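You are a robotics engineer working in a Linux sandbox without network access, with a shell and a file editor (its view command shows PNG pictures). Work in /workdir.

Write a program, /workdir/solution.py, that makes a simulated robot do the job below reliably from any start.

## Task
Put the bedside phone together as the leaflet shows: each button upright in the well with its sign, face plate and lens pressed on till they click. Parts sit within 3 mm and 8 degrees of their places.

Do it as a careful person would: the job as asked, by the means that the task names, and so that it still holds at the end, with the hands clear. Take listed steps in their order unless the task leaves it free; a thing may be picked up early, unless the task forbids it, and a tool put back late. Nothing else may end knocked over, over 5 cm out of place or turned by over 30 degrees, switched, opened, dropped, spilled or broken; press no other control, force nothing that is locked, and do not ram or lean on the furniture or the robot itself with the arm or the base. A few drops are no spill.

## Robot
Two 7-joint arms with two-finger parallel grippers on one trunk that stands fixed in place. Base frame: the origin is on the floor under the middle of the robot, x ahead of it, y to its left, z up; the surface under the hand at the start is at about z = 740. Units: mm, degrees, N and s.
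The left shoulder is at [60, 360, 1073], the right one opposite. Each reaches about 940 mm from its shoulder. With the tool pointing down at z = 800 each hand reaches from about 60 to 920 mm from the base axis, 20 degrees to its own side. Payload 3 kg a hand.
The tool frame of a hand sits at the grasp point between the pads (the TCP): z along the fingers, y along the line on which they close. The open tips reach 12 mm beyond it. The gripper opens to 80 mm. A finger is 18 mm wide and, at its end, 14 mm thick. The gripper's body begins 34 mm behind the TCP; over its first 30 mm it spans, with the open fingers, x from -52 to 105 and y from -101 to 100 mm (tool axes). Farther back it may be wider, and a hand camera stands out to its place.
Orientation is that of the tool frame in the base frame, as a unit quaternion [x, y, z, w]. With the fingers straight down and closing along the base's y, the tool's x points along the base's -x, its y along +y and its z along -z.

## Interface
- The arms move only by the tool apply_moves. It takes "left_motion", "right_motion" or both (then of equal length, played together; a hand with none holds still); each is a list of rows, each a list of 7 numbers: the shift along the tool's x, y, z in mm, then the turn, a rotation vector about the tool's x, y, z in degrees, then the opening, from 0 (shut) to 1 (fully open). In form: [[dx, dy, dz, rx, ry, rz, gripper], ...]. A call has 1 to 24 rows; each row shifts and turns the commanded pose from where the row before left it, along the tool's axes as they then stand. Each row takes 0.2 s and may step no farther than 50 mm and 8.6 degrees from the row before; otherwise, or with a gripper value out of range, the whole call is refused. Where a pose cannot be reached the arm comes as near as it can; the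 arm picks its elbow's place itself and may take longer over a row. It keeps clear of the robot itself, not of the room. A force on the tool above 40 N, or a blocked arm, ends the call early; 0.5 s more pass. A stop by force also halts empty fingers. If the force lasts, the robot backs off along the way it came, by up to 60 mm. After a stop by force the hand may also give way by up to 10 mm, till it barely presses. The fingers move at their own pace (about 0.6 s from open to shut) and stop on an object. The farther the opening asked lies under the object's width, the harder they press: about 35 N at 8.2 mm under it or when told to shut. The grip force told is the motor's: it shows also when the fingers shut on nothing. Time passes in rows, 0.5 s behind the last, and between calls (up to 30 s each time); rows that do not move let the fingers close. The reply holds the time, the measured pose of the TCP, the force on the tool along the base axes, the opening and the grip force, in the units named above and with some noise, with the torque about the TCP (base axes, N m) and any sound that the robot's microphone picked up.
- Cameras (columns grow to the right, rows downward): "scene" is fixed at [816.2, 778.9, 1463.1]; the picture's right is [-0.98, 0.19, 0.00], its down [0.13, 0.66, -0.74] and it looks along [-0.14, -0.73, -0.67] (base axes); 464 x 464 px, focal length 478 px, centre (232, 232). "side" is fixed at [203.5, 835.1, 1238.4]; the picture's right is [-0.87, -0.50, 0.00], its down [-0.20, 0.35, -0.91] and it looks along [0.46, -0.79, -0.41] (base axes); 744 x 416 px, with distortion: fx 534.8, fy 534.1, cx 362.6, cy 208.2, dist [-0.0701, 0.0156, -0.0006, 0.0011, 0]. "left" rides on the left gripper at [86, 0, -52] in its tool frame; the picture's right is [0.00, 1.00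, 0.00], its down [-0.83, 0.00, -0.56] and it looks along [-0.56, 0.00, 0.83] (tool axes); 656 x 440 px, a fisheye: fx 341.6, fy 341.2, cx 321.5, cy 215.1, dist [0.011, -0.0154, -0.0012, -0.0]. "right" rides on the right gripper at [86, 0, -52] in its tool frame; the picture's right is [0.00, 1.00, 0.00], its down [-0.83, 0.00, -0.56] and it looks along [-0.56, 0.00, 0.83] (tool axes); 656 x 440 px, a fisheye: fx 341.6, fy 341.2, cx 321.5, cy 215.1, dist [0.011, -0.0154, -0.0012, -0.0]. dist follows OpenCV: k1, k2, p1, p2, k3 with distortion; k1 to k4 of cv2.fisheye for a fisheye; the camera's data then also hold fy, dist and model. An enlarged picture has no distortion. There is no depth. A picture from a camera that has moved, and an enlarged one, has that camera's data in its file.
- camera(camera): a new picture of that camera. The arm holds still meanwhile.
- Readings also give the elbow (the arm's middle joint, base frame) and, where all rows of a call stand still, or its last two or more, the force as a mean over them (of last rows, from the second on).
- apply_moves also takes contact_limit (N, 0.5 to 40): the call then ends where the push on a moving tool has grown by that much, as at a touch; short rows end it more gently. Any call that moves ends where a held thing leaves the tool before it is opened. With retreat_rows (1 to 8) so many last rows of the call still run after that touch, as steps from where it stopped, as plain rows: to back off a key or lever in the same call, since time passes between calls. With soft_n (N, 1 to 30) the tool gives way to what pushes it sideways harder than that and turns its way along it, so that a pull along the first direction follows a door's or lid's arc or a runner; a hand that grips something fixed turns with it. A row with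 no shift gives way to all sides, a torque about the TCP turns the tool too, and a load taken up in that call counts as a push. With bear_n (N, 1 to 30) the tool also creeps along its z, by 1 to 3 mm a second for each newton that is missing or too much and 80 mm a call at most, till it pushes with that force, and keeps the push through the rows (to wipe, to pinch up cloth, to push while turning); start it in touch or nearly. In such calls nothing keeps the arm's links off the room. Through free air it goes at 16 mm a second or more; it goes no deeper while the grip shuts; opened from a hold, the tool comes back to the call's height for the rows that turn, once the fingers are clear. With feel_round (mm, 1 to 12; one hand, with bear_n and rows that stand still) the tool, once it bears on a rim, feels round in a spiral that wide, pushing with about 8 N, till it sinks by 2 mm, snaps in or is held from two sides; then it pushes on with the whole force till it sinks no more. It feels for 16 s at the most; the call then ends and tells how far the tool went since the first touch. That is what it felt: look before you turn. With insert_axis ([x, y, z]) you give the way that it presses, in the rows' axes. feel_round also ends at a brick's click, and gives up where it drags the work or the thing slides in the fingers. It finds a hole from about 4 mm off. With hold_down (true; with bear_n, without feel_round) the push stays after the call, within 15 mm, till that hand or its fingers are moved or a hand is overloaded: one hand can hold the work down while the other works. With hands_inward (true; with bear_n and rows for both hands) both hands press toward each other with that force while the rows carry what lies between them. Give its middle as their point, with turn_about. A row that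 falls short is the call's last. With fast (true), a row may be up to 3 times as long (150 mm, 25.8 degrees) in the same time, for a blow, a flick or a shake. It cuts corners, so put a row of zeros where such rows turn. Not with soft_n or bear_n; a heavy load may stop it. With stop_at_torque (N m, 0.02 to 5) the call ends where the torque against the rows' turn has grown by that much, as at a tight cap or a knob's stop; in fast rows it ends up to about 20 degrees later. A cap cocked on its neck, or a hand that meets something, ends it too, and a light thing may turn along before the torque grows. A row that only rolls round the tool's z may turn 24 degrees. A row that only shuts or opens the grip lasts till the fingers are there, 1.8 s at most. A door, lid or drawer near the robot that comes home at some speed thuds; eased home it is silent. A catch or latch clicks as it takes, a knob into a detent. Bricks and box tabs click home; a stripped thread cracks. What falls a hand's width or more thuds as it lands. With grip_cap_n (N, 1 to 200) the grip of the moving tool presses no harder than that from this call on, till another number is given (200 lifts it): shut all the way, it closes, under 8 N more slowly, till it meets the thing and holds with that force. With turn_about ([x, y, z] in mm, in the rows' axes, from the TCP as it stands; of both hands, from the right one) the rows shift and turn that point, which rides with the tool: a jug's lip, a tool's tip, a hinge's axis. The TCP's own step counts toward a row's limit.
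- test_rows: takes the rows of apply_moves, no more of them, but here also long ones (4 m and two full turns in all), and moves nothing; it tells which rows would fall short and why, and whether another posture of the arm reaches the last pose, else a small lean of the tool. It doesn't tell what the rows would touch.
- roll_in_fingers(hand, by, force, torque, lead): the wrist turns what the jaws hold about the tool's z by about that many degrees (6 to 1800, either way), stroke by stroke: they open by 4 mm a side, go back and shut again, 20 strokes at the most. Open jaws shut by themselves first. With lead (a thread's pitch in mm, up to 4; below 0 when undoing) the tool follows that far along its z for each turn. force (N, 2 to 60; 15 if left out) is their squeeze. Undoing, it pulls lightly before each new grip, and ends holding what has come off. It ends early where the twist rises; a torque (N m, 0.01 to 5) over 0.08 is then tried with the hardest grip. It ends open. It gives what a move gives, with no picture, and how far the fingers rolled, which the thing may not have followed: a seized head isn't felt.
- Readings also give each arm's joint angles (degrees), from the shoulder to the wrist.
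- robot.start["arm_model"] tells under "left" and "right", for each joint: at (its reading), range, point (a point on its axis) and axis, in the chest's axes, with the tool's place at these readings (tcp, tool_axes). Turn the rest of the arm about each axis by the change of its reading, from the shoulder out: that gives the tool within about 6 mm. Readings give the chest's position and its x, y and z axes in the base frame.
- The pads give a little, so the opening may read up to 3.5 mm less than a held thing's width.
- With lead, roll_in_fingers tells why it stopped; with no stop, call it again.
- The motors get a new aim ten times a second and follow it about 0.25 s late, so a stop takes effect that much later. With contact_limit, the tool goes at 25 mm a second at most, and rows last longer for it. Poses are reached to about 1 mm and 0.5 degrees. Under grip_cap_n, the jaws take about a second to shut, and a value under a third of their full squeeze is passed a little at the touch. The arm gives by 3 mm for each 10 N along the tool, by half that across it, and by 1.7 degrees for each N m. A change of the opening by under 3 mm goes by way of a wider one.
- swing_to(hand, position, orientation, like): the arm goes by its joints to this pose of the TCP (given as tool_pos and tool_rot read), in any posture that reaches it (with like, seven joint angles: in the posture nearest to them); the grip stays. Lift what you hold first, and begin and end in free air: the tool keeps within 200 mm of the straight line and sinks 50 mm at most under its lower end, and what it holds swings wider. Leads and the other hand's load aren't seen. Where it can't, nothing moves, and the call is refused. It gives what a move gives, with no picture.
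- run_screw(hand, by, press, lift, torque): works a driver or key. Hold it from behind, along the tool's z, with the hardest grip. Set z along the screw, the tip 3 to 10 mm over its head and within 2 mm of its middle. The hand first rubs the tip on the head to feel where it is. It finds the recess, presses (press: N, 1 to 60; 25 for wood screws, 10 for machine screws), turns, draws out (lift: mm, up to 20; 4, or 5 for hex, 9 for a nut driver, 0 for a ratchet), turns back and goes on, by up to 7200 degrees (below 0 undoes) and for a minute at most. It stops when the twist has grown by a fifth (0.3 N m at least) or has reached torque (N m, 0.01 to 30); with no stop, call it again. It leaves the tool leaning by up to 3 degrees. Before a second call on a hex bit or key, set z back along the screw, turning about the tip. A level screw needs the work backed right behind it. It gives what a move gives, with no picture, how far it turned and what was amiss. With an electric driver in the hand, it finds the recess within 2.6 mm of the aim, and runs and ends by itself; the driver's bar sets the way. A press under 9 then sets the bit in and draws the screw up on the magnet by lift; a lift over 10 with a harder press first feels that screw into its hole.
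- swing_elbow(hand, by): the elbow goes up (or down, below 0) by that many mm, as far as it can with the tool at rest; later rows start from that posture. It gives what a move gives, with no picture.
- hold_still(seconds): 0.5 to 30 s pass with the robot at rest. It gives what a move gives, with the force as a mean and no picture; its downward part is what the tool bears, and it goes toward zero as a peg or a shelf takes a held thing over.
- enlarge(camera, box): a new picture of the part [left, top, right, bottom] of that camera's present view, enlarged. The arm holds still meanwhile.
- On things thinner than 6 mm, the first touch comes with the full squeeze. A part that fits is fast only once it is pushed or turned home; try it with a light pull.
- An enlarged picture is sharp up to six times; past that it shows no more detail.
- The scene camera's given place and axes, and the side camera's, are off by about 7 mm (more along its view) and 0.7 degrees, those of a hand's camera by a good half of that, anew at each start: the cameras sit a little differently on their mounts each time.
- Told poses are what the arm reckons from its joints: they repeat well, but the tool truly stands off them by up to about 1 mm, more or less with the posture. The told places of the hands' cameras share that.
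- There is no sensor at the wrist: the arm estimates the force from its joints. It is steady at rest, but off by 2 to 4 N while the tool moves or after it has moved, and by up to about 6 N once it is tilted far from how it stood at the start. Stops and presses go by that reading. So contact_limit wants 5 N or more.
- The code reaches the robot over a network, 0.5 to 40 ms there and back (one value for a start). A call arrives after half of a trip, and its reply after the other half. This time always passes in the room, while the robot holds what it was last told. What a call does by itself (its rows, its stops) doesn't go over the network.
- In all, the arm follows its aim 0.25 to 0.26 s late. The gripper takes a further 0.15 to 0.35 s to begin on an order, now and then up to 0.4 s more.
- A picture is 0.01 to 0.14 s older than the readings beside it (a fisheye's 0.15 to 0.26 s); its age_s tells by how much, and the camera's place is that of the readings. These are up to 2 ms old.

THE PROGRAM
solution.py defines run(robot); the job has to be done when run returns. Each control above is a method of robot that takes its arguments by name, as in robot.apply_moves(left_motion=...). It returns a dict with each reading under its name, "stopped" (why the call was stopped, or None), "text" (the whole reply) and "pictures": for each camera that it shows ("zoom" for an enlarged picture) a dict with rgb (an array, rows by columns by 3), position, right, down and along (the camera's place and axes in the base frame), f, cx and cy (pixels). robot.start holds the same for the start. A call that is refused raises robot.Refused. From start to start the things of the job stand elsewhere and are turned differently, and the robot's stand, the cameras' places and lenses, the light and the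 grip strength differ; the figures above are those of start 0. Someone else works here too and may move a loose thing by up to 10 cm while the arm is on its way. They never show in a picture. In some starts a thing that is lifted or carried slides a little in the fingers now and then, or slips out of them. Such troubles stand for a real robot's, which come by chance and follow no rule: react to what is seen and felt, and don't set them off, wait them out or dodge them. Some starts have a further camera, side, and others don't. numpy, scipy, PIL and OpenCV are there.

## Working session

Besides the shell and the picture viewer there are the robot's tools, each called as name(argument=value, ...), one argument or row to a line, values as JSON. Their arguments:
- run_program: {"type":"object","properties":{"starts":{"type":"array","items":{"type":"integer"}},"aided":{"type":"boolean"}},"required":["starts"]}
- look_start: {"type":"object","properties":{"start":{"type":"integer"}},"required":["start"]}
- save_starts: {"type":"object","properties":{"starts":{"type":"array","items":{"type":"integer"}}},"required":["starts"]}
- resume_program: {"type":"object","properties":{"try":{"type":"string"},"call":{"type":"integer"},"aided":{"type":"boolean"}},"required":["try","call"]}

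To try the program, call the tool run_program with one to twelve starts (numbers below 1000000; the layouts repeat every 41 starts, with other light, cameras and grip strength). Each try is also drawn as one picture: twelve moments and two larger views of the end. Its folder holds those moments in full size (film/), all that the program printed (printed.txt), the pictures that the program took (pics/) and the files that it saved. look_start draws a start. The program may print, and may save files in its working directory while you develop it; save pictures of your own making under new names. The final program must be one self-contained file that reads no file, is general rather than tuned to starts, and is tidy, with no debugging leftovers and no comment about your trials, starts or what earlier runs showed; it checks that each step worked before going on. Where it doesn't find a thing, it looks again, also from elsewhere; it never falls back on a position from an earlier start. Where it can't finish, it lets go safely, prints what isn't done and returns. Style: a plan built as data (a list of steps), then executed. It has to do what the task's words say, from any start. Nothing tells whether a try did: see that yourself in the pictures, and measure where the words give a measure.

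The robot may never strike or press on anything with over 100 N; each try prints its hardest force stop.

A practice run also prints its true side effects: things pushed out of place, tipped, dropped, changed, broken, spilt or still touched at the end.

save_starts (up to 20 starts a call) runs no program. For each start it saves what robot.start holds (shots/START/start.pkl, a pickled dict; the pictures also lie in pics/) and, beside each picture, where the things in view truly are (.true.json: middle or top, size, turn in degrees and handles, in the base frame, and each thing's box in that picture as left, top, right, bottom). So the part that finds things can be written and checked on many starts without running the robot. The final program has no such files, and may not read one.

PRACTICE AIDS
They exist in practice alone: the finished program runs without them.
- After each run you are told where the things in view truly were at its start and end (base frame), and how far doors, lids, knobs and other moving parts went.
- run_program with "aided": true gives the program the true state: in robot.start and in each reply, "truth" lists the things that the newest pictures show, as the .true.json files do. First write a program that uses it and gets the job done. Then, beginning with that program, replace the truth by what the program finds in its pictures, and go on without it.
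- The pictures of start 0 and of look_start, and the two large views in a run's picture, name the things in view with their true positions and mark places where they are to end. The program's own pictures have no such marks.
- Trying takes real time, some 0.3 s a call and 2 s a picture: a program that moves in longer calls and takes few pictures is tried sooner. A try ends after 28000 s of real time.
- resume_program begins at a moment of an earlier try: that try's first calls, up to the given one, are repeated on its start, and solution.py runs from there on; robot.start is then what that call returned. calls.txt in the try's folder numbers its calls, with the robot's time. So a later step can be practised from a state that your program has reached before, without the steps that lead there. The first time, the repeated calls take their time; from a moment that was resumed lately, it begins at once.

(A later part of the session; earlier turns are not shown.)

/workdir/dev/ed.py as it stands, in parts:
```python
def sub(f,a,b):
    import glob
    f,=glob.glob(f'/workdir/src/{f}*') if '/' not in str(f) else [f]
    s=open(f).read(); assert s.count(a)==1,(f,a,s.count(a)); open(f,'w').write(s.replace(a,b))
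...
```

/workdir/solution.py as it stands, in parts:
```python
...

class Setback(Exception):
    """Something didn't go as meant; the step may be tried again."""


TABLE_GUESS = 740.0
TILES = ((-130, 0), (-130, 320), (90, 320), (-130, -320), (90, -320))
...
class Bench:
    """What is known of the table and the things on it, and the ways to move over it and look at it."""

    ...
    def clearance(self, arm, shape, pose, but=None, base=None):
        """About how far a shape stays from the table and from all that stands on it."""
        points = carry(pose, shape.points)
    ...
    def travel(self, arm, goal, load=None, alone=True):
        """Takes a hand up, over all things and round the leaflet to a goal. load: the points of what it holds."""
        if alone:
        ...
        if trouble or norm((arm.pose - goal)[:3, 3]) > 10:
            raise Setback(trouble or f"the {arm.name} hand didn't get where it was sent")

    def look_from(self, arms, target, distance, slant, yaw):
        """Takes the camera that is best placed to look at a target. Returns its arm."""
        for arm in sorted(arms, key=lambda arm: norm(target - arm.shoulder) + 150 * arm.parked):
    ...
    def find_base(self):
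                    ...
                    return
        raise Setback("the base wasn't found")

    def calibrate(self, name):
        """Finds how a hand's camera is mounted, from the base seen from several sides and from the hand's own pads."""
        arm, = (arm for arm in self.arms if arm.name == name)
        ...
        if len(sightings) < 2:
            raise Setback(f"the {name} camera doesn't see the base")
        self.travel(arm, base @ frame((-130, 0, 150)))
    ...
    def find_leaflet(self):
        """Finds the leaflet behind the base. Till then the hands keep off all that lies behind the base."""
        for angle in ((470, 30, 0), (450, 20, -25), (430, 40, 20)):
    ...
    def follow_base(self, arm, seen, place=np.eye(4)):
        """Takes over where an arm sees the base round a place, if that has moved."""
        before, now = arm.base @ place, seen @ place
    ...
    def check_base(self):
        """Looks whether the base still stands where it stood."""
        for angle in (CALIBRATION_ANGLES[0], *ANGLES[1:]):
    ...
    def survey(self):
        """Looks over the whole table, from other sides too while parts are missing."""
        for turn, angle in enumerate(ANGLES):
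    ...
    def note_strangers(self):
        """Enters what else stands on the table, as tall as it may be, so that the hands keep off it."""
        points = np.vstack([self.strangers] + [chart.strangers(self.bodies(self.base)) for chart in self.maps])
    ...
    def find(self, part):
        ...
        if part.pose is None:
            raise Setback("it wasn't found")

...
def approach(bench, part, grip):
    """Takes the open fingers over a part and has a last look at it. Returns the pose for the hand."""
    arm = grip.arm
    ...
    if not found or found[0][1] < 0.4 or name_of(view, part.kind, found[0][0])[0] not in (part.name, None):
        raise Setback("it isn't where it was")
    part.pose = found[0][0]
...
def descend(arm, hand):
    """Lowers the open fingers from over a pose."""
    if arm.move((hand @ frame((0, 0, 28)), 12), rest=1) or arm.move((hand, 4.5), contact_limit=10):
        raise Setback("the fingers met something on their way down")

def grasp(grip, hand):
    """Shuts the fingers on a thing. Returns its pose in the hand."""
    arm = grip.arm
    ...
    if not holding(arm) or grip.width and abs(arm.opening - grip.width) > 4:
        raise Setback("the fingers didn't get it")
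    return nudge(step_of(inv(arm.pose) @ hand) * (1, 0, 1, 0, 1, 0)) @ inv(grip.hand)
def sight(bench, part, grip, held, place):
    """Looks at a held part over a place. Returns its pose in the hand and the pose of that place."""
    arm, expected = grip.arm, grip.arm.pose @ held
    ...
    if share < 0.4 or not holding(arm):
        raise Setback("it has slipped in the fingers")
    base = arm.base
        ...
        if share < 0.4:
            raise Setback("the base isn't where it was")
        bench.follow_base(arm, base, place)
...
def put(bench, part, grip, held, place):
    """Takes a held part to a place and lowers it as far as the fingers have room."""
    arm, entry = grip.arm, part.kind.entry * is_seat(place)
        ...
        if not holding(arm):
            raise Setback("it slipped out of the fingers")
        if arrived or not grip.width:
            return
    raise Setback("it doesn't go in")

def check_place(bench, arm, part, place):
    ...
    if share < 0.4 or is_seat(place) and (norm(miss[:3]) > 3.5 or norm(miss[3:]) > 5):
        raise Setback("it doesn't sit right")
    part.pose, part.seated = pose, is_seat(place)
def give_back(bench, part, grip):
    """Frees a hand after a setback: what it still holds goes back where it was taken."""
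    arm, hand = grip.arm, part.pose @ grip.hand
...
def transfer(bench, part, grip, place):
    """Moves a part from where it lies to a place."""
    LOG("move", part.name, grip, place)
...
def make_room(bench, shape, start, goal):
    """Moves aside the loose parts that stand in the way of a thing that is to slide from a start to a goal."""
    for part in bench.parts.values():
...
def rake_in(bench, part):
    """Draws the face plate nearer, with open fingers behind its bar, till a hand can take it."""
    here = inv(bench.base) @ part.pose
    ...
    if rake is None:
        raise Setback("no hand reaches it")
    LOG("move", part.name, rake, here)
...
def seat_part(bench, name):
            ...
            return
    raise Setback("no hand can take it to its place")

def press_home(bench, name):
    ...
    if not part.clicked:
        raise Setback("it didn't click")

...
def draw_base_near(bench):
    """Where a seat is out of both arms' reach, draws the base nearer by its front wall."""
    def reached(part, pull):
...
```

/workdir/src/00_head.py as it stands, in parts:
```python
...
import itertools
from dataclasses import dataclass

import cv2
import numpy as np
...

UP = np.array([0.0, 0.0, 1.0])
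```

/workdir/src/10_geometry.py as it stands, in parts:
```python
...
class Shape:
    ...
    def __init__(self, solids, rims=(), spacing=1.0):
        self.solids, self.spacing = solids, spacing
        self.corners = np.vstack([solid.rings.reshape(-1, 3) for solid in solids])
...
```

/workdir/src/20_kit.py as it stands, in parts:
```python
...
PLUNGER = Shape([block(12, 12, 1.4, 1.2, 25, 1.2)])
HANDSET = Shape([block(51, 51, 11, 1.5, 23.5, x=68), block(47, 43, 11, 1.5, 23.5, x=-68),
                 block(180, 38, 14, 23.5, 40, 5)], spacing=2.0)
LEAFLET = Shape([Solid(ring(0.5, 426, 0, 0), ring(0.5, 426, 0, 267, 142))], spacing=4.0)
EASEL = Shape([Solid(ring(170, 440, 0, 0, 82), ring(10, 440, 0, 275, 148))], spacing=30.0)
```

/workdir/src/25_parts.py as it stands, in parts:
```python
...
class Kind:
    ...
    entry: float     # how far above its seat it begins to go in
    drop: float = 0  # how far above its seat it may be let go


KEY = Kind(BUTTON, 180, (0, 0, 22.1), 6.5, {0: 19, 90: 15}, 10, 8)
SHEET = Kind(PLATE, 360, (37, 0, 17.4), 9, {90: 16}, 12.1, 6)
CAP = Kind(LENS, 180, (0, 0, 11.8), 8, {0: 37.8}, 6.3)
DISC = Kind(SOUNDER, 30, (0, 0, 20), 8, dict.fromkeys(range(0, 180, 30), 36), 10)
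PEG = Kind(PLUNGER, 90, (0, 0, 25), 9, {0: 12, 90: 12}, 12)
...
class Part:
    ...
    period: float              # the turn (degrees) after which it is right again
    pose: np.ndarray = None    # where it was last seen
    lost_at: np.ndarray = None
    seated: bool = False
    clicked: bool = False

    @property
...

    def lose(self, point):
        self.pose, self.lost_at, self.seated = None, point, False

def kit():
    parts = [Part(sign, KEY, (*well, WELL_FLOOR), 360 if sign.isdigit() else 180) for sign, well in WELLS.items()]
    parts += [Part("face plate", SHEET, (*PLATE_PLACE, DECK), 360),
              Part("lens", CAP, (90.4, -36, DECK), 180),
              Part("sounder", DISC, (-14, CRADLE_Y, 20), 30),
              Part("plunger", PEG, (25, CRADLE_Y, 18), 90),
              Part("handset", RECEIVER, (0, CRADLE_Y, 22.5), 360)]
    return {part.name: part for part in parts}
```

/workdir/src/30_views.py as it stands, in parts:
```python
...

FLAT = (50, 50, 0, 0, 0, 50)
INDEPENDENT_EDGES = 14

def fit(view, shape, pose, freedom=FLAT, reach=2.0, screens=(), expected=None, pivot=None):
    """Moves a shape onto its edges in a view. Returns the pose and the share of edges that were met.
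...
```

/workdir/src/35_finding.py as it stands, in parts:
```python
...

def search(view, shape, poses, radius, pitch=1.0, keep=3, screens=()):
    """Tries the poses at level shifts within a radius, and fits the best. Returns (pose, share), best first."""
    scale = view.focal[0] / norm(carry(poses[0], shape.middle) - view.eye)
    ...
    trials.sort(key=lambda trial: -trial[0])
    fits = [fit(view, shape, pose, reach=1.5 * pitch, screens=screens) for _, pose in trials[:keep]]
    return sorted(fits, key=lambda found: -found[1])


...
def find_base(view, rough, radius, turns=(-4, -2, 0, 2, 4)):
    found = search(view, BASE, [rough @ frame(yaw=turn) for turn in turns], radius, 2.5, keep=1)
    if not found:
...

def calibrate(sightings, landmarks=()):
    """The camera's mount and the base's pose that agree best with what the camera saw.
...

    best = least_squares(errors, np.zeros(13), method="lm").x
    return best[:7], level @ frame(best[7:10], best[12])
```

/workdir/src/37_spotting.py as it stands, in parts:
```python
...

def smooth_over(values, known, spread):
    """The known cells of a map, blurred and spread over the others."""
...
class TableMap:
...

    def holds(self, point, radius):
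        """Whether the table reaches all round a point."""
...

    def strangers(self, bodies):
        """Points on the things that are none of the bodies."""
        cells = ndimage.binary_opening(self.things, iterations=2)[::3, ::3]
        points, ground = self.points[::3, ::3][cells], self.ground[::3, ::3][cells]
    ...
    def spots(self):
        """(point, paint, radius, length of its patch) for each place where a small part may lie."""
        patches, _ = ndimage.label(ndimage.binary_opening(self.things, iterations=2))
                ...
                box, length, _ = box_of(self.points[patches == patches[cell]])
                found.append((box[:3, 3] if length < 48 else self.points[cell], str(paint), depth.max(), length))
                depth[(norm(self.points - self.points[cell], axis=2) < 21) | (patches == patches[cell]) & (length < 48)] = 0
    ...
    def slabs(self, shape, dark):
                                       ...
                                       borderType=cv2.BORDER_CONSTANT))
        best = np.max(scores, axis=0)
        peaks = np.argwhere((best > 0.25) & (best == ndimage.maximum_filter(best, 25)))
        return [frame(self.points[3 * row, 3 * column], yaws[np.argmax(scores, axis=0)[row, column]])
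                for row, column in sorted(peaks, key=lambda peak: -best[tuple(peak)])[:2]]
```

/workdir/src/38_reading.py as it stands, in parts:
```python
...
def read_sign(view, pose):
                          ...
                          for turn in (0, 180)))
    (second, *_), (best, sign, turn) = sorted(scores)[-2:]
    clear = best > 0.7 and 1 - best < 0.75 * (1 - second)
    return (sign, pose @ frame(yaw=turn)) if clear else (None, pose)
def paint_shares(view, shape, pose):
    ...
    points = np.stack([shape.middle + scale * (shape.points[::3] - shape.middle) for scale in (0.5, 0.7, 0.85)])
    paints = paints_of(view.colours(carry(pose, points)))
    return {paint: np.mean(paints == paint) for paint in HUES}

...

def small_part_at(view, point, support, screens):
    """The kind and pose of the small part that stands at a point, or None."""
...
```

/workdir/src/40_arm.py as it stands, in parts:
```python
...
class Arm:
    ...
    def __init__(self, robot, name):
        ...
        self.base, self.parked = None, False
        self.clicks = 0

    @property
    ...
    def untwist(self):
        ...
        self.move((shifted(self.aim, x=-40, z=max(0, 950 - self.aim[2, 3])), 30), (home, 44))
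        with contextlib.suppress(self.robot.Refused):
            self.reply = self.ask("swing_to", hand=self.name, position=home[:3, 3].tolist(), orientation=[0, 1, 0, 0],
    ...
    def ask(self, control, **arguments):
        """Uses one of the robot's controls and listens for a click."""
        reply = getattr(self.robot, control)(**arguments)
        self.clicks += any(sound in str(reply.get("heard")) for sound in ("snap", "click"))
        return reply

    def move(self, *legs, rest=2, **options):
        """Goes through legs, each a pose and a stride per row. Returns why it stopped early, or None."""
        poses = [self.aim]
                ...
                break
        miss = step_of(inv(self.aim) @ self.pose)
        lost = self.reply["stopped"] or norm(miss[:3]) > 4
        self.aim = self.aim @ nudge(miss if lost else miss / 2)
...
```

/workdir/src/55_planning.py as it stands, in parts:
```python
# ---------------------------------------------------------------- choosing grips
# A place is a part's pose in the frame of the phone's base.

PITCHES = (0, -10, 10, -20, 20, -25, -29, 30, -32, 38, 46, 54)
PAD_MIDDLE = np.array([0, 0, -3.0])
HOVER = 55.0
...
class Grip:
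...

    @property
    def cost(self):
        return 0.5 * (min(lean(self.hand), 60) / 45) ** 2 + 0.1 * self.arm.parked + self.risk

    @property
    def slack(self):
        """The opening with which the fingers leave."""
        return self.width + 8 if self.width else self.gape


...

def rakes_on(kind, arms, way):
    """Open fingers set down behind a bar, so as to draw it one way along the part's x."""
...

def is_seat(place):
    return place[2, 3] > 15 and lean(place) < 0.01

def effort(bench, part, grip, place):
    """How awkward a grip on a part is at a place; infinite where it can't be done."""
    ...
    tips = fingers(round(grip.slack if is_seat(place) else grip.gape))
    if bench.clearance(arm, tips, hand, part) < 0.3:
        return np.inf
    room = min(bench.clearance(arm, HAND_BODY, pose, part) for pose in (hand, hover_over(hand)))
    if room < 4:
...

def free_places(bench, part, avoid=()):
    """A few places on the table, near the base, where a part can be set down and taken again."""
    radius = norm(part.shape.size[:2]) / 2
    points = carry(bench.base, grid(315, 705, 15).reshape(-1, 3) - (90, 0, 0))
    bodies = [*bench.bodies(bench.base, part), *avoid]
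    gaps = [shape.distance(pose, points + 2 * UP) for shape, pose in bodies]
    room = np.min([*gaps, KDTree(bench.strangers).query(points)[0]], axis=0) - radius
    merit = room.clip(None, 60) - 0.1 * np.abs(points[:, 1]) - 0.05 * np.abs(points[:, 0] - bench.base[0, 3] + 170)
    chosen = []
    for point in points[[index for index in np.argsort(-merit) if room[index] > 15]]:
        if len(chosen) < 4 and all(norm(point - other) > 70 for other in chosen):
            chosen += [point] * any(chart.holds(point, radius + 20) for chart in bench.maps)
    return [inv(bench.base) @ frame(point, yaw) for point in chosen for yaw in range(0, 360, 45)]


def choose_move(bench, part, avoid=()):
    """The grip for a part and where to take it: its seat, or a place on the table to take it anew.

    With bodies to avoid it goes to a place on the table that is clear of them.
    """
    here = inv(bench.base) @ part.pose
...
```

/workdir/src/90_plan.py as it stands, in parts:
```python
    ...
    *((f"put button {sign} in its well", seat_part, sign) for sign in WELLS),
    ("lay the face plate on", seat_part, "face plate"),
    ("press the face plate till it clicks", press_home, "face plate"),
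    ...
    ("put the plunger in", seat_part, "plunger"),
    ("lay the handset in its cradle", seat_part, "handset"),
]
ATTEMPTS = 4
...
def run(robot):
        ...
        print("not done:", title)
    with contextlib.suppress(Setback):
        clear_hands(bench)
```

```bash
cd /workdir && cp -r src dev/src_022 && python - <<'E'
import sys;sys.path.insert(0,'dev')
from ed import *
between('20','HANDSET =','LEAFLET =','''HANDSET = Shape([block(51.6, 51.6, 12, 3, 23.7, x=68), block(47.6, 43.6, 12, 3, 23.7, x=-68),
                 block(180, 38, 14.5, 24, 40, 5)], spacing=2.0)
''')
sub('10',"self.solids, self.spacing = solids, spacing","self.solids, self.rims, self.spacing = solids, rims, spacing")
sub('25',"    clicked: bool = False\n","")
sub('25',"    pose: np.ndarray = None    # where","    paint: str = \"grey\"\n    pose: np.ndarray = None    # where")
between('25','def kit()',None,'''def kit():
    parts = [Part(sign, KEY, (*well, WELL_FLOOR), 360 if sign.isdigit() else 180, sign if sign.isalpha() else "grey")
             for sign, well in WELLS.items()]
    parts += [Part("face plate", SHEET, (*PLATE_PLACE, DECK), 360),
              Part("lens", CAP, (90.4, -36, DECK), 180, "orange"),
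              Part("sounder", DISC, (-14, CRADLE_Y, 20), 30),
              Part("plunger", PEG, (25, CRADLE_Y, 18), 90, "yellow"),
              Part("handset", RECEIVER, (0, CRADLE_Y, 22.5), 360)]
    return {part.name: part for part in parts}


@functools.lru_cache(maxsize=2)
def assembly(*parts):
    """The base with parts in their seats, as one shape."""
    pieces = [(BASE, (0, 0, 0))] + [(part.shape, part.seat) for part in parts]
    return Shape([Solid(*solid.rings + seat) for shape, seat in pieces for solid in shape.solids],
                 [rim + seat for shape, seat in pieces for rim in shape.rims], 2.0)


''')
# fit with further views
between('30','def fit(',None,'''def fit(view, shape, pose, freedom=FLAT, reach=2.0, screens=(), expected=None, pivot=None, others=()):
    """Moves a shape onto its edges in a view and any others. Returns the pose and the share of edges that were met.

    freedom: how far it may plausibly be from the expected pose, along (mm) and about (degrees) the axes of
    the pivot, a frame on the shape.
    """
    freedom = np.array(freedom, float)
    free = np.flatnonzero(freedom)
    pivot = frame(shape.middle) if pivot is None else pivot
    home, back = inv((pose if expected is None else expected) @ pivot), inv(pivot)
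    probes = [pivot @ nudge(0.01 * np.eye(6)[axis]) @ back for axis in free]
    for span, blurs in ((2 * reach, np.geomspace(reach / 2, 0.25, 9)), (1.0, (0.25, 0.2, 0.15, 0.12))):
        scans = [EdgeScan(each, shape, pose, span, screens) for each in (view, *others)]
        if min(scan.count for scan in scans) < 10:
            return Found(pose, 0.0)
        for blur in blurs:
            stiffness = np.diag(freedom[free] ** -2)
            pull = -stiffness @ step_of(home @ pose @ pivot)[free]
            for scan in scans:
                now = scan.shift(pose)
                target, trust = scan.match(pose, blur)
                slopes = np.column_stack([(scan.shift(pose @ probe) - now) / 0.01 for probe in probes])
                weighted = slopes.T * trust / (trust.sum() + 1) * INDEPENDENT_EDGES / (0.2 + blur / 2) ** 2
                stiffness += weighted @ slopes
                pull += weighted @ (target - now)
            step = np.zeros(6)
            step[free] = np.linalg.solve(stiffness, pull)
            pose = pose @ pivot @ nudge(step) @ back
    return Found(pose, np.mean([scan.match(pose, 0.25)[1].mean() for scan in scans]))


def best(fits):
    return max(fits, key=lambda found: found.share, default=Found(None, 0.0))


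''')
sub('30','FLAT = (50','''class Found(NamedTuple):
    pose: np.ndarray
    share: float


FLAT = (50''')
sub('00','from dataclasses import dataclass\n','from dataclasses import dataclass\nfrom typing import NamedTuple\n')
sub('35','keep=3, screens=()):\n    """Tries the poses at level shifts within a radius, and fits the best. Returns (pose, share), best first."""','keep=3, screens=(), freedom=FLAT):\n    """Tries the poses at level shifts within a radius, and returns fits of the likeliest."""')
sub('35','''    fits = [fit(view, shape, pose, reach=1.5 * pitch, screens=screens) for _, pose in trials[:keep]]
    return sorted(fits, key=lambda found: -found[1])
''','''    return [fit(view, shape, pose, freedom, 1.5 * pitch, screens) for _, pose in trials[:keep]]
''')
between('35','    found = search(view, BASE','def calibrate','''    found = best(search(view, BASE, [rough @ frame(yaw=turn) for turn in turns], radius, 2.5, keep=1))
    return fit(view, BASE, fit(view, BASE, found.pose, LOOSE, 4.0).pose, LOOSE, 1.5) if found.share else found


''')
sub('35','''    best = least_squares(errors, np.zeros(13), method="lm").x
    return best[:7], level @ frame(best[7:10], best[12])''','''    solved = least_squares(errors, np.zeros(13), method="lm").x
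    return solved[:7], level @ frame(solved[7:10], solved[12])''')
sub('37','''        best = np.max(scores, axis=0)
        peaks = np.argwhere((best > 0.25) & (best == ndimage.maximum_filter(best, 25)))
        return [frame(self.points[3 * row, 3 * column], yaws[np.argmax(scores, axis=0)[row, column]])
                for row, column in sorted(peaks, key=lambda peak: -best[tuple(peak)])[:2]]
''','''        return [frame(self.points[::3, ::3][cell], yaws[np.argmax(scores, axis=0)[cell]])
                for cell in peaks(np.max(scores, axis=0), 0.25, 25)[:2]]


def spots_on_base(view, base, paint, bodies):
    """Points over the base that show a paint or, for grey, something pale that is none of the bodies."""
    deck = carry(base, grid(*BASE.size[:2] - 4, 1.5, DECK))
    colours = view.colours(deck)
    light = colours.max(-1) / np.percentile(colours.max(-1), 30)
    mask = (paints_of(colours) == paint) & (light > (1.7 if paint == "grey" else 1))
    for shape, pose in bodies if paint == "grey" else ():
        mask &= ~shape.hides(pose, deck.reshape(-1, 3), view.eye, 1.5).reshape(mask.shape)
    density = ndimage.gaussian_filter(ndimage.binary_opening(mask).astype(float), 5)
    return [view.slide(deck[cell], base[2, 3] + DECK + 12) for cell in peaks(density, 0.1, 15)[:3]]
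''')
sub('37','def smooth_over','''def peaks(values, least, window):
    """The cells of a map's peaks, the highest first."""
    cells = np.argwhere((values > least) & (values == ndimage.maximum_filter(values, window)))
    return sorted(map(tuple, cells), key=lambda cell: -values[cell])


def smooth_over''')
between('37','    def holds(','    def strangers','''    def marks(self, layer, points):
        """Which points lie on cells that are set in one of the map's layers."""
        cells = np.round((self.points[0, 0] - points)[:, :2] / self.PITCH).astype(int)
        return np.pad(layer, (0, 1))[tuple(cells.clip(-1, len(layer)).T)]

''')
sub('37',"cells = ndimage.binary_opening(self.things, iterations=2)[::3, ::3]","cells = ndimage.binary_opening(self.things & self.pale, iterations=3)[::3, ::3]")
sub('38','''    (second, *_), (best, sign, turn) = sorted(scores)[-2:]
    clear = best > 0.7 and 1 - best < 0.75 * (1 - second)''','''    (second, *_), (first, sign, turn) = sorted(scores)[-2:]
    clear = first > 0.7 and 1 - first < 0.75 * (1 - second)''')
sub('38','''    paints = paints_of(view.colours(carry(pose, points)))
    return {paint: np.mean(paints == paint) for paint in HUES}''','''    colours = view.colours(carry(pose, points))
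    paints = np.where(colours.max(-1) > 0.4 * np.median(view.rgb[::8, ::8].max(-1)), paints_of(colours), "grey")
    return {paint: np.mean(paints == paint) for paint in HUES}''')
between('38','def small_part_at',None,'''def small_part_at(view, point, table, screens):
    """The kind of small part that best fits what stands on the table at a point, and that fit."""
    fits = {}
    for kind in (KEY, CAP, DISC, PEG):
        poses = [frame((*point[:2], table), yaw) for yaw in np.arange(0, kind.period, 7.5)]
        fits[kind] = best(search(view, kind.shape, poses, 12, screens=screens))
        if fits[KEY].share > 0.6:
            break
    return max(fits.items(), key=lambda item: item[1].share)


def large_part_at(view, shape, rough, screens):
    """The fits of a large part near a rough pose, one for each way round."""
    turns = range(-12, 13, 3)
    return [best(search(view, shape, [rough @ frame(yaw=end + turn) for turn in turns], 24, 2, 1, screens))
            for end in (0, 180)]


TUMBLED = (20, 20, 10, 30, 30, 30)


def tumbles(kind, point):
    """Poses of a part with its middle at a point, turned every way."""
    return [frame(point, yaw, tilt) @ frame(yaw=spin) @ frame(-kind.shape.middle)
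            for tilt in range(0, 181, 18) for spin in range(0, kind.period, 15)
            for yaw in np.linspace(0, 360, max(1, round(22 * np.sin(np.radians(tilt)))), endpoint=False)]


def locate(first, second, shape, poses, radius, screens):
    """The fit to two views of a shape that may lie anyhow, at about the height of the poses."""
    def agreement(pose):
        scan = EdgeScan(second, shape, pose, 2.0, screens)
        return scan.count and scan.match(pose, 0.8)[1].mean()

    fits = []
    rough = search(first, shape, poses, radius, 2.0, 40, screens, TUMBLED)
    for pose, _ in sorted(rough, key=lambda found: -found.share)[:12]:
        ray = unit(carry(pose, shape.middle) - first.eye)
        pose = max((shifted(pose, *depth * ray) for depth in range(-24, 25, 2)), key=agreement)
        fits.append(fit(first, shape, pose, TUMBLED, 2.0, screens, others=[second]))
    return best(fits)


''')
# arm
sub('40',"        self.clicks = 0\n","        self.clicked = False\n")
between('40','        reply = getattr(self.robot','        return reply','''        try:
            reply = getattr(self.robot, control)(**arguments)
        except self.robot.Refused as refusal:
            raise Setback(str(refusal)) from refusal
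        self.clicked |= any(sound in str(reply.get("heard")) for sound in ("snap", "click"))
''')
sub('40',"contextlib.suppress(self.robot.Refused)","contextlib.suppress(Setback)")
between('50','class Setback','TABLE_GUESS','')
sub('00','UP = np.array([0.0, 0.0, 1.0])\n','''UP = np.array([0.0, 0.0, 1.0])


class Setback(Exception):
    """Something didn't go as meant; the step may be tried again."""
''')
E
cat > src/50_bench.py <<'E'
# ---------------------------------------------------------------- the bench
# A place is a part's pose in the frame of the phone's base. Each arm keeps its own pose of the base,
# as its camera sees it. An angle of view is a distance, a slant from upright and a yaw.

TABLE_GUESS = 740.0
TILES = ((-130, 0), (-130, 320), (90, 320), (-130, -320), (90, -320))
ANGLES = ((420, 10, 0), (380, 28, -35), (400, 20, 50))
CLOSE_ANGLES = ((260, 28, -35), (260, 25, 40), (260, 25, -110), (260, 5, 0))
CALIBRATION_ANGLES = ((300, 20, 0), (260, 25, -100), (260, 0, -175), (210, 45, -20))
IN_SEAT = (1, 1, 1, 1, 1, 2)


def is_seat(place):
    return place[2, 3] > 15 and lean(place) < 0.01


class Bench:
    """What is known of the table and the things on it, and the ways to move over it and look at it."""

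    def __init__(self, robot):
        self.arms = [Arm(robot, name) for name in ("left", "right")]
        self.parts = kit()
        self.base = self.leaflet = None
        self.maps = []
        self.unnamed = []
        self.strangers = np.empty((0, 3))

    @property
    def phone(self):
        return assembly(*(part for part in self.parts.values() if part.seated))

    def stands(self, pose):
        """Whether a pose is upright on the table."""
        return lean(pose) < 5 and abs(pose[2, 3] - self.base[2, 3]) < 5

    def loose(self, but=None):
        """(shape, pose) of all parts that are known to lie about."""
        return self.unnamed + [(part.shape, part.pose) for part in self.parts.values()
                               if part is not but and part.pose is not None and not part.seated]

    def bodies(self, base, but=None):
        """(shape, pose) of the base, then of all parts whose places are known."""
        seated = [part for part in self.parts.values() if part.seated and part is not but]
        return [(BASE, base)] + [(part.shape, base @ frame(part.seat)) for part in seated] + self.loose(but)

    def screens(self, arm, but=None):
        """What may hide edges from an arm's camera."""
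        return [arm.screen] + [(shape, pose, -0.3 if shape is BASE else 1) for shape, pose in self.bodies(arm.base, but)]

    def clearance(self, shape, pose, base, but=None):
        """About how far a shape stays from the table and from all that stands on it."""
        points = carry(pose, shape.points)
        gaps = [points[:, 2].min() - base[2, 3], EASEL.distance(self.leaflet, points).min()]
        for other, place in self.bodies(base, but):
            if shape.distance(pose, carry(place, other.middle)) < norm(other.size) / 2 + 10:
                gaps += [other.distance(place, points).min(), shape.distance(pose, carry(place, other.corners)).min()]
        return min(gaps)

    def on_table(self, points):
        return np.any([chart.marks(chart.table, points) for chart in self.maps], axis=0).all()

    # ---- moving

    def park(self, arm):
        if not arm.parked:
            self.travel(arm, frame((620, arm.side * 540, 1000)), alone=False)
            arm.parked = True

    def travel(self, arm, goal, load=None, alone=True):
        """Takes a hand up, over all things and round the leaflet to a goal. load: the points of what it holds."""
        if alone:
            self.park(self.arms[arm is self.arms[0]])
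        arm.parked = False
        points = HAND_POINTS if load is None else np.vstack([HAND_POINTS, load])
        table = TABLE_GUESS if self.base is None else self.base[2, 3]
        floor = table + (75 if load is None else 54 + np.ptp(load) / 12)
        ends = [shifted(pose, z=max(0, floor - carry(pose, points)[:, 2].min())) for pose in (arm.aim, goal)]
        stops = ends
        for limit in (60, 0, -60, -120) if self.base is not None else ():
            path = [pose for a, b in zip(stops, stops[1:]) for pose in arm.way(a, b, 30)]
            gaps = [EASEL.distance(self.leaflet, carry(pose, points)).min() for pose in ends + path]
            if min(gaps) >= min(15, gaps[0] - 2, gaps[1] - 2):
                break
            stops = [ends[0], *(shifted(end, x=min(0, self.base[0, 3] + limit - end[0, 3])) for end in ends), ends[1]]
        pace = 44 if load is None else 25
        trouble = arm.move((stops[0], pace / 2), *((stop, pace) for stop in stops[1:]), (goal, pace / 2))
        if load is None and arm.twisted and arm.untwist():
            self.travel(arm, goal, alone=alone)
        elif trouble or norm((arm.pose - goal)[:3, 3]) > 10:
            raise Setback(trouble or f"the {arm.name} hand didn't get where it was sent")

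    def look_from(self, arms, target, distance, slant, yaw):
        """Takes the camera that is best placed to look at a target. Returns its arm."""
        for arm in sorted(arms, key=lambda arm: norm(target - arm.shoulder) + 150 * arm.parked):
            pose = arm.viewpoint(target, distance, slant, yaw * arm.side)
            if pose is not None and EASEL.distance(self.leaflet, carry(pose, HAND_POINTS)).min() > 15:
                arm.grip = FULL_OPENING
                self.travel(arm, pose)
                return arm
        return None

    # ---- getting to know the base and the cameras

    def find_base(self):
        for arm, place, pitch in ((self.arms[0], (520, 80, 1110), 5), (self.arms[1], (500, -80, 1150), 0),
                                  (self.arms[0], (420, 200, 1200), 5)):
            self.travel(arm, frame(place, 0, pitch))
            for rough in spot_base(arm.picture(), TABLE_GUESS):
                base, share = find_base(arm.close_up(carry(rough, ring(280, 280, 0, DECK))), rough, 35)
                if share > 0.55:
                    self.base = frame(base[:3, 3], heading(base))
                    self.leaflet = self.base @ frame((BASE.size[0] / 2, 0, 0))
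                    return
        raise Setback("the base wasn't found")

    def calibrate(self, name):
        """Finds how a hand's camera is mounted, from the base seen from several sides and from the hand's own pads."""
        arm, = (arm for arm in self.arms if arm.name == name)
        sightings, base = [], self.base
        for angle in CALIBRATION_ANGLES:
            if self.look_from([arm], carry(base, (0, 0, DECK)), *angle):
                view = arm.close_up(carry(base, ring(240, 240, 0, DECK)))
                seen, share = find_base(view, base, 12 if sightings else 25)
                if share > 0.5:
                    arm.mount, base = calibrate(sightings := sightings + [(view, seen)])
                    sightings = [(view, fit(view, BASE, base, LOOSE, 1.5).pose) for view, _ in sightings]
        if len(sightings) < 2:
            raise Setback(f"the {name} camera doesn't see the base")
        self.travel(arm, base @ frame((-130, 0, 150)))
        view = arm.close_up(carry(arm.pose, 1.15 * PADS.corners))
        pads, share = fit(view, PADS, arm.pose, (5, 5, 5, 1, 0, 1), 3.0)
        arm.mount, arm.base = calibrate(sightings, [(view, PADS, pads, arm.pose)] if share > 0.3 else [])
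        LOG("cal", len(sightings), share, arm.base[:3, 3])
        self.base = arm.base

    def find_leaflet(self):
        """Finds the leaflet behind the base. Till then the hands keep off all that lies behind the base."""
        for angle in ((470, 30, 0), (450, 20, -25), (430, 40, 20)):
            if arm := self.look_from(self.arms, carry(self.base, (150, 0, 20)), *angle):
                rough = arm.base @ frame((150, 0, 0))
                view = arm.close_up(carry(rough, ring(200, 680, 0, 40, 30)))
                found = best(search(view, LEAFLET, [rough @ frame(yaw=yaw) for yaw in range(-10, 11)], 140, 3,
                                    screens=[(BASE, arm.base, 1), (fingers(80), arm.pose, 5)]))
                LOG("leaflet", found.share, step_of(inv(arm.base) @ found.pose)[[0, 1, 5]])
                if found.share > 0.5:
                    self.leaflet = found.pose
                    return

    def follow_base(self, arm, seen, place=np.eye(4)):
        """Takes over where an arm sees the base round a place, if that has moved."""
        before, now = arm.base @ place, seen @ place
        shift = frame((*now[:2, 3], 0), heading(now)) @ inv(frame((*before[:2, 3], 0), heading(before)))
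        if norm((now - before)[:2, 3]) > 1.7 or abs(heading(shift)) > 1:
            LOG("follow", step_of(inv(arm.base) @ shift @ arm.base)[[0, 1, 5]])
            for holder in (self, *self.arms):
                holder.base = shift @ holder.base

    def check_base(self):
        """Looks whether the base still stands where it stood."""
        for angle in (CALIBRATION_ANGLES[0], *ANGLES[1:]):
            if arm := self.look_from(self.arms, carry(self.base, (0, 0, DECK)), *angle):
                view = arm.close_up(carry(arm.base, ring(340, 340, 0, DECK)))
                for radius, pitch, turns in ((16, 2, range(-4, 5)), (120, 4, range(-30, 31, 2))):
                    poses = [arm.base @ frame(yaw=turn) for turn in turns]
                    found = best(search(view, self.phone, poses, radius, pitch, 2, [arm.screen], (50, 50, 2, 0, 0, 9)))
                    LOG("rebase", found.share)
                    if found.share > 0.45:
                        self.follow_base(arm, found.pose)
                        return
        raise Setback("the base wasn't found")

    # ---- finding the parts

    def missing(self):
        return [part for part in self.parts.values() if part.pose is None]

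    def forget_unnamed(self, point):
        self.unnamed = [(shape, pose) for shape, pose in self.unnamed if shape.distance(pose, point) > 5]

    def note_small(self, arm, point, screens):
        """Looks closely at a point on the table and enters the part that stands there. Returns whether one does."""
        view = arm.close_up(around(point, 40))
        kind, (pose, share) = small_part_at(view, point, arm.base[2, 3], screens)
        if share < 0.5:
            return False
        name, pose = name_of(view, kind, pose)
        LOG("note", name, share)
        self.forget_unnamed(carry(pose, kind.shape.middle))
        if name is None or self.parts[name].seated or share < 0.6:
            self.unnamed.append((kind.shape, pose))
            return False
        self.parts[name].pose = pose
        return True

    def note_large(self, arm, view, part, rough, screens):
        """Enters a large part if it lies on the table near a rough pose and it is clear which way round."""
        rough = frame((*view.slide(rough[:3, 3], arm.base[2, 3] + part.shape.middle[2])[:2], arm.base[2, 3]), heading(rough))
        ends = large_part_at(view, part.shape, rough, screens)
        if best(ends).share > 0.33:
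            close = arm.close_up(span_of(part.shape, best(ends).pose, 25))
            found, reverse = large_part_at(close, part.shape, best(ends).pose, screens)
            lead = found.share - reverse.share
            LOG("large", ends[0].share, ends[1].share, found.share, reverse.share)
            clear = lead > max(0.01, 0.08 - abs(ends[0].share - ends[1].share) / 2)
            if found.share > 0.42 and clear and close.shows(carry(found.pose, part.shape.corners)).all():
                part.pose = found.pose

    def scan(self, middle, angle, thorough):
        """Enters the parts that stand on the table round a point. Returns the spots that it couldn't tell."""
        arm = self.look_from(self.arms, middle, *angle)
        if arm is None:
            return []
        table = arm.base[2, 3]
        view = arm.close_up(middle + ring(380, 400, 60, 0) * angle[0] / 420)
        screens = [(BASE, arm.base, 3), (fingers(80), arm.pose, 3), (EASEL, self.leaflet, 0)]
        chart = TableMap(view, np.r_[middle[:2], table], 250, screens)
        self.maps.append(chart)
        for part in self.missing():
            for rough in chart.slabs(part.shape, part.kind is RECEIVER) if part.kind.large else ():
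                if part.pose is None:
                    self.note_large(arm, view, part, rough, screens)
        untold = []
        for point, radius, length in sorted(chart.spots(), key=lambda spot: spot[2]):
            known = any(part.shape.distance(part.pose, view.slide(point, carry(part.pose, part.shape.middle)[2])) < 8
                        for part in self.parts.values() if part.pose is not None)
            likely = radius > 4 and length < 48
            wanted = any(not part.kind.large for part in self.missing())
            if wanted and not known and (likely or thorough) and view.shows(around(point, 15)).all():
                if not self.note_small(arm, point, screens) and likely:
                    untold.append(point)
        return untold

    def survey(self):
        """Looks over the whole table, from other sides too while parts are missing."""
        for turn, angle in enumerate(ANGLES):
            for _, pose in list(self.unnamed):
                if self.missing():
                    self.scan(pose[:3, 3], (260, *angle[1:]), False)
            for tile in TILES:
                if self.missing() or len(self.maps) < len(TILES):
                    self.scan(carry(self.base, (*tile, 0)), angle, turn == 2)

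    def note_strangers(self):
        """Enters what else stands on the table, as tall as it may be, so that the hands keep off it."""
        points = np.vstack([self.strangers] + [chart.strangers(self.bodies(self.base)) for chart in self.maps])
        points = points[~np.any([chart.marks(chart.bare, points) for chart in self.maps], axis=0)]
        self.strangers = np.vstack([points + rise * UP for rise in (3, 23, 43)])

    def check_place(self, arm, part, place, view=None):
        """Looks whether a part rests at a place, and enters it there. Returns whether it does."""
        expected = arm.base @ place
        view = view or arm.close_up(span_of(part.shape, expected, 25))
        pose, share = fit(view, part.shape, expected, IN_SEAT if is_seat(place) else FLAT, 2.5, self.screens(arm, part))
        LOG("seat", part, arm, view, (pose, share), expected)
        miss = step_of(inv(expected) @ pose)
        part.lose(carry(expected, part.shape.middle))
        if share > 0.43 and (not is_seat(place) or norm(miss[:3]) < 3.5 and norm(miss[3:]) < 5):
            part.pose, part.seated = pose, is_seat(place)
        return part.pose is not None

    def look_round(self, part, poses, radius):
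        """Looks from two sides for a fallen part near some poses, and enters it if it is there."""
        region = np.vstack([span_of(part.shape, pose, radius + 10) for pose in poses[::1 + len(poses) // 40]])
        arms, views = self.arms, []
        for angle in CLOSE_ANGLES:
            if len(views) < 2 and (arm := self.look_from(arms, region.mean(0), angle[0] + 80 * part.kind.large, *angle[1:])):
                arms, views = [arm], views + [arm.close_up(region)]
        if len(views) == 2:
            pose, share = locate(*views, part.shape, poses, radius, self.screens(arms[0])[1:])
            LOG("fallen", part, views, arms[0], pose, share, poses)
            if share > 0.47:
                part.pose = pose

    def find_fallen(self, part, angle, spots):
        """Looks for a part that may lie anyhow: on the base, under the way it was carried, or at spots on the table."""
        if part.kind.large:
            self.look_round(part, landings(part, self.base[2, 3]), 20)
            return
        if BASE.distance(self.base, part.lost_at) < 150 and (
                arm := self.look_from(self.arms, carry(self.base, (0, 0, DECK)), 300, angle[1] - 8, angle[2])):
            view = arm.close_up(carry(arm.base, ring(240, 240, 0, DECK)))
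            spots = spots + spots_on_base(view, arm.base, part.paint, self.bodies(arm.base)[1:])
        for point in spots:
            if part.pose is None:
                self.forget_unnamed(point)
                self.look_round(part, tumbles(part.kind, point), 10)

    def find(self, part):
        """Looks for a part in its seat, then round where it was lost, then everywhere."""
        seat = carry(self.base, part.seat)
        for angle in ANGLES if part.lost_at is not None else ():
            if part.pose is None and norm((part.lost_at - seat)[:2]) < 30:
                if arm := self.look_from(self.arms, seat, 260, *angle[1:]):
                    self.check_place(arm, part, frame(part.seat))
            if part.pose is None:
                spots = self.scan(np.r_[part.lost_at[:2], self.base[2, 3]], angle, angle is not ANGLES[0])
                if part.pose is None:
                    self.find_fallen(part, angle, sorted(spots, key=lambda spot: norm(spot - part.lost_at))[:3])
        if part.pose is None:
            self.survey()
        if part.pose is None:
            raise Setback("it wasn't found")


E
python - <<'E'
import sys;sys.path.insert(0,'dev')
from ed import *
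sub('37','"""(point, paint, radius, length of its patch)','"""(point, radius, length of its patch)')
sub('37',"self.points[cell], str(paint), depth.max(), length))","self.points[cell], depth.max(), length))")
sub('25','''may be let go

''','''may be let go

    @property
    def large(self):
        return self.shape.size[0] > 100

''')
sub('25',"    lost_at: np.ndarray = None\n","    trail: list = None         # if it is lost: the poses that it last had\n")
between('25','    def lose(','def kit','''    @property
    def lost_at(self):
        return np.mean([carry(pose, self.shape.middle) for pose in self.trail], axis=0)

    def lose(self, *trail):
        self.pose, self.trail, self.seated = None, trail, False


''')
sub('50',"part.lose(carry(expected, part.shape.middle))","part.lose(expected)")
sub('50',"ANGLES if part.lost_at is not None else ():","ANGLES if part.trail else ():")
sub('50',"norm((part.lost_at - seat)[:2]) < 30","norm(part.trail[-1][:2, 3] - seat[:2]) < 30")
sub('38','def locate(','''def landings(part, table):
    """Poses in which a large part may have come down under its trail: on the base, or leaning on it."""
    return [frame((*pose[:2, 3], table + DECK), heading(pose) + turn, pitch, roll)
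            for pose in part.trail for turn in range(-12, 13, 4) for pitch in (-12, 0, 12) for roll in (-20, 0, 20)]


def locate(''')
sub('40','''    @property
    def force(self):''','''    @property
    def screen(self):
        return fingers(round(self.opening)), self.pose, 1.0

    @property
    def force(self):''')
sub('40',"        self.clicked = False\n","        self.clicked = False\n        self.trail = []\n")
sub('40',"        miss = step_of(inv(self.aim) @ self.pose)\n","""        self.trail = poses[:np.argmin([norm(step_of(inv(pose) @ self.pose)) for pose in poses])] + [self.pose]
        miss = step_of(inv(self.aim) @ self.pose)
""")
# planning
between('55','def is_seat','def effort','')
sub('55',"# A place is a part's pose in the frame of the phone's base.\n","")
sub('55',"bench.clearance(arm, tips, hand, part)","bench.clearance(tips, hand, arm.base, part)")
sub('55',"bench.clearance(arm, HAND_BODY, pose, part)","bench.clearance(HAND_BODY, pose, arm.base, part)")
between('55','def free_places','def choose_move','''def free_places(bench, part, avoid=()):
    """A few places on the table, near the base, where a part can be set down and taken again."""
    def room(points):
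        gaps = [shape.distance(pose, points) for shape, pose in (*bench.bodies(bench.base, part), *avoid)]
        return np.min([*gaps, KDTree(bench.strangers).query(points)[0]], axis=0)

    radius = part.shape.size[:2].min() / 2
    points = carry(bench.base, grid(315, 705, 15).reshape(-1, 3) - (90, 0, 0))
    spare = room(points + 2 * UP) - radius
    merit = spare.clip(None, 65) - 0.1 * np.abs(points[:, 1]) - 0.05 * np.abs(points[:, 0] - bench.base[0, 3] + 170)
    chosen = []
    for point in points[[index for index in np.argsort(-merit) if spare[index] > 20]]:
        if len(chosen) < 4 and all(norm(point - other) > 70 for other in chosen):
            chosen += [point] * int(bench.on_table(around(point, max(radius, 30) + 25)))
    poses = [frame(point, yaw) for point in chosen for yaw in range(0, 360, 45)]
    return [inv(bench.base) @ pose for pose in poses
            if room(carry(pose, part.shape.points)).min() > 12 and bench.on_table(span_of(part.shape, pose, 15))]


''')
sub('55','def rakes_on','''def grips_across(part, arms):
    """Rough grips on a part that lies anyhow, closing about along a line on which it would be held upright."""
    middle = carry(part.pose, (*part.kind.handle[:2], part.shape.middle[2]))
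    for (yaw, width), flip in itertools.product(part.kind.widths.items(), (0, 180)):
        line = part.pose @ frame(yaw=yaw + flip + 90)
        slope = np.degrees(np.arcsin(np.clip(line[2, 0], -1, 1)))
        for arm, pitch, rise in itertools.product(arms, PITCHES, (-4, 0, 3, 6)) if abs(slope) < 40 else ():
            hand = hand_at(middle, middle[2] + rise, heading(line) - 90, pitch, np.clip(slope, -12, 12))
            yield Grip(arm, inv(part.pose) @ hand, width + 13 + abs(slope) / 5, risk=(rise + 4) / 8 + abs(slope) / 15)


def rakes_on''')
s=open('src/55_planning.py').read()
open('src/55_planning.py','w').write(s+'''def choose_righting(bench, part):
    """The grip for a fallen part and where to set it down: upright if that can be, else so that it can be next."""
    picks = feasible(bench, part, grips_across(part, bench.arms), [inv(bench.base) @ part.pose])
    moves = []
    for (cost, grip, _), spot, tilt in itertools.product(picks, free_places(bench, part), TILTS):
        place = spot @ frame(pitch=tilt) @ frame(yaw=90 - heading(grip.hand @ frame(yaw=90)))
        place = shifted(place, z=1.5 - bottom(part.shape, place))
        if lean(place @ grip.hand) < max(PITCHES) + 3:
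            moves.append((cost + abs(tilt) / 12 + (abs(tilt) > 45) * (3 + 3 * place[0, 2]), grip, place))
    choice = np.inf, None, None
    for cost, grip, place in sorted(moves, key=lambda move: move[0]):
        if cost < choice[0] - 0.5:
            choice = cheapest([choice, (cost + effort(bench, part, grip, place), grip, place)])
    if np.isinf(choice[0]):
        raise Setback("no hand can pick it up")
    return choice[1:]


''')
sub('55','PAD_MIDDLE =','TILTS = (0, -8, 8, -16, 16, -24, 24, -90, 90, -105, 105, 180)\nPAD_MIDDLE =')
E
cat > src/60_hands.py <<'E'
# ---------------------------------------------------------------- handling parts

AS_GRIPPED = (0.3, 1, 0.6, 1, 2, 1)
SUNK = (0.3, 1, 4, 1, 2, 1)
SLIPPED = (3, 1, 4, 4, 10, 1)
SLIDES = [(0, 0, z, roll, pitch, 0) for z in (0, -4) for roll, pitch in ((0, 0), (0, -10), (0, 10), (-6, 0), (6, 0))]
NEARLY_STILL = (3, 3, 0.7, 0.2, 0.2, 0.7)


def holding(arm):
    return arm.grip == 0 and arm.opening > 6


def let_go(arm, opening):
    arm.set_grip(opening)
    arm.move((shifted(arm.aim, z=10), 4), (hover_over(shifted(arm.aim, z=10)), 15))


def approach(bench, part, grip):
    """Takes the open fingers over a part and has a last look at it. Returns the pose for the hand."""
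    arm, pose = grip.arm, part.pose
    if bench.stands(pose):
        pose = frame((*pose[:2, 3], arm.base[2, 3]), heading(pose))
    arm.grip = grip.gape
    bench.travel(arm, hover_over(pose @ grip.hand))
    view, screens = arm.close_up(span_of(part.shape, pose, 22)), bench.screens(arm, part)
    found = best(search(view, part.shape, [pose @ frame(yaw=turn) for turn in (-3, -1.5, 0, 1.5, 3)], 8, 1, 2, screens))
    share = found.share and fit(view, part.shape, found.pose, LOOSE, 1.5, screens).share
    LOG("pick", part, arm, view, (found.pose, share) if share else None, part.pose)
    if share < 0.42 or name_of(view, part.kind, found.pose)[0] not in (part.name, None):
        raise Setback("it isn't where it was")
    part.pose = found.pose
    return part.pose @ grip.hand


def descend(arm, hand):
    """Lowers the open fingers from over a pose."""
    if arm.move((hand @ frame((0, 0, 28)), 12), rest=1) or arm.move((hand, 4.5), contact_limit=10):
        raise Setback("the fingers met something on their way down")


def grasp(grip, hand):
    """Shuts the fingers on a thing. Returns its pose in the hand."""
    arm = grip.arm
    descend(arm, hand)
    arm.set_grip(0)
    LOG("grip", arm.opening)
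    if not holding(arm) or grip.width and abs(arm.opening - grip.width) > 4:
        raise Setback("the fingers didn't get it")
    return nudge(step_of(inv(arm.pose) @ hand) * (1, 0, 1, 0, 1, 0)) @ inv(grip.hand)


def pose_in_hand(view, part, grip, held):
    """The pose of a held part: as it was gripped, unless the view shows that it has sunk or swung."""
    arm, expected = grip.arm, grip.arm.pose @ held
    pivot = frame(part.kind.handle - UP * part.kind.depth / 2, heading(grip.hand))
    settle = functools.partial(fit, view, part.shape, screens=[arm.screen], expected=expected, pivot=pivot)
    fits = [settle(expected @ pivot @ nudge(slide) @ inv(pivot), SLIPPED, 2.5) for slide in SLIDES]
    pose, share = next(found for found in fits if found.share > best(fits).share - 0.05)
    sunk = (inv(expected @ pivot) @ pose @ pivot)[2, 3] < -1.5
    plain = settle(pose, SUNK, 1.5) if sunk else settle(expected, AS_GRIPPED, 1.5)
    pose = plain.pose if plain.share > share - 0.04 else pose
    LOG("held", part, arm, view, (pose, share), expected)
    if share < 0.4 or not holding(arm):
        raise Setback("it has slipped in the fingers")
    return pose


def sight(bench, part, grip, held, place):
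    """Looks at a held part over a place. Returns its pose in the hand and the pose of that place."""
    arm, base = grip.arm, grip.arm.base
    view = arm.close_up(np.vstack([span_of(part.shape, arm.pose @ held, 8),
                                   carry(base @ place, ring(*part.shape.size[:2] + 80, 30, 10))]))
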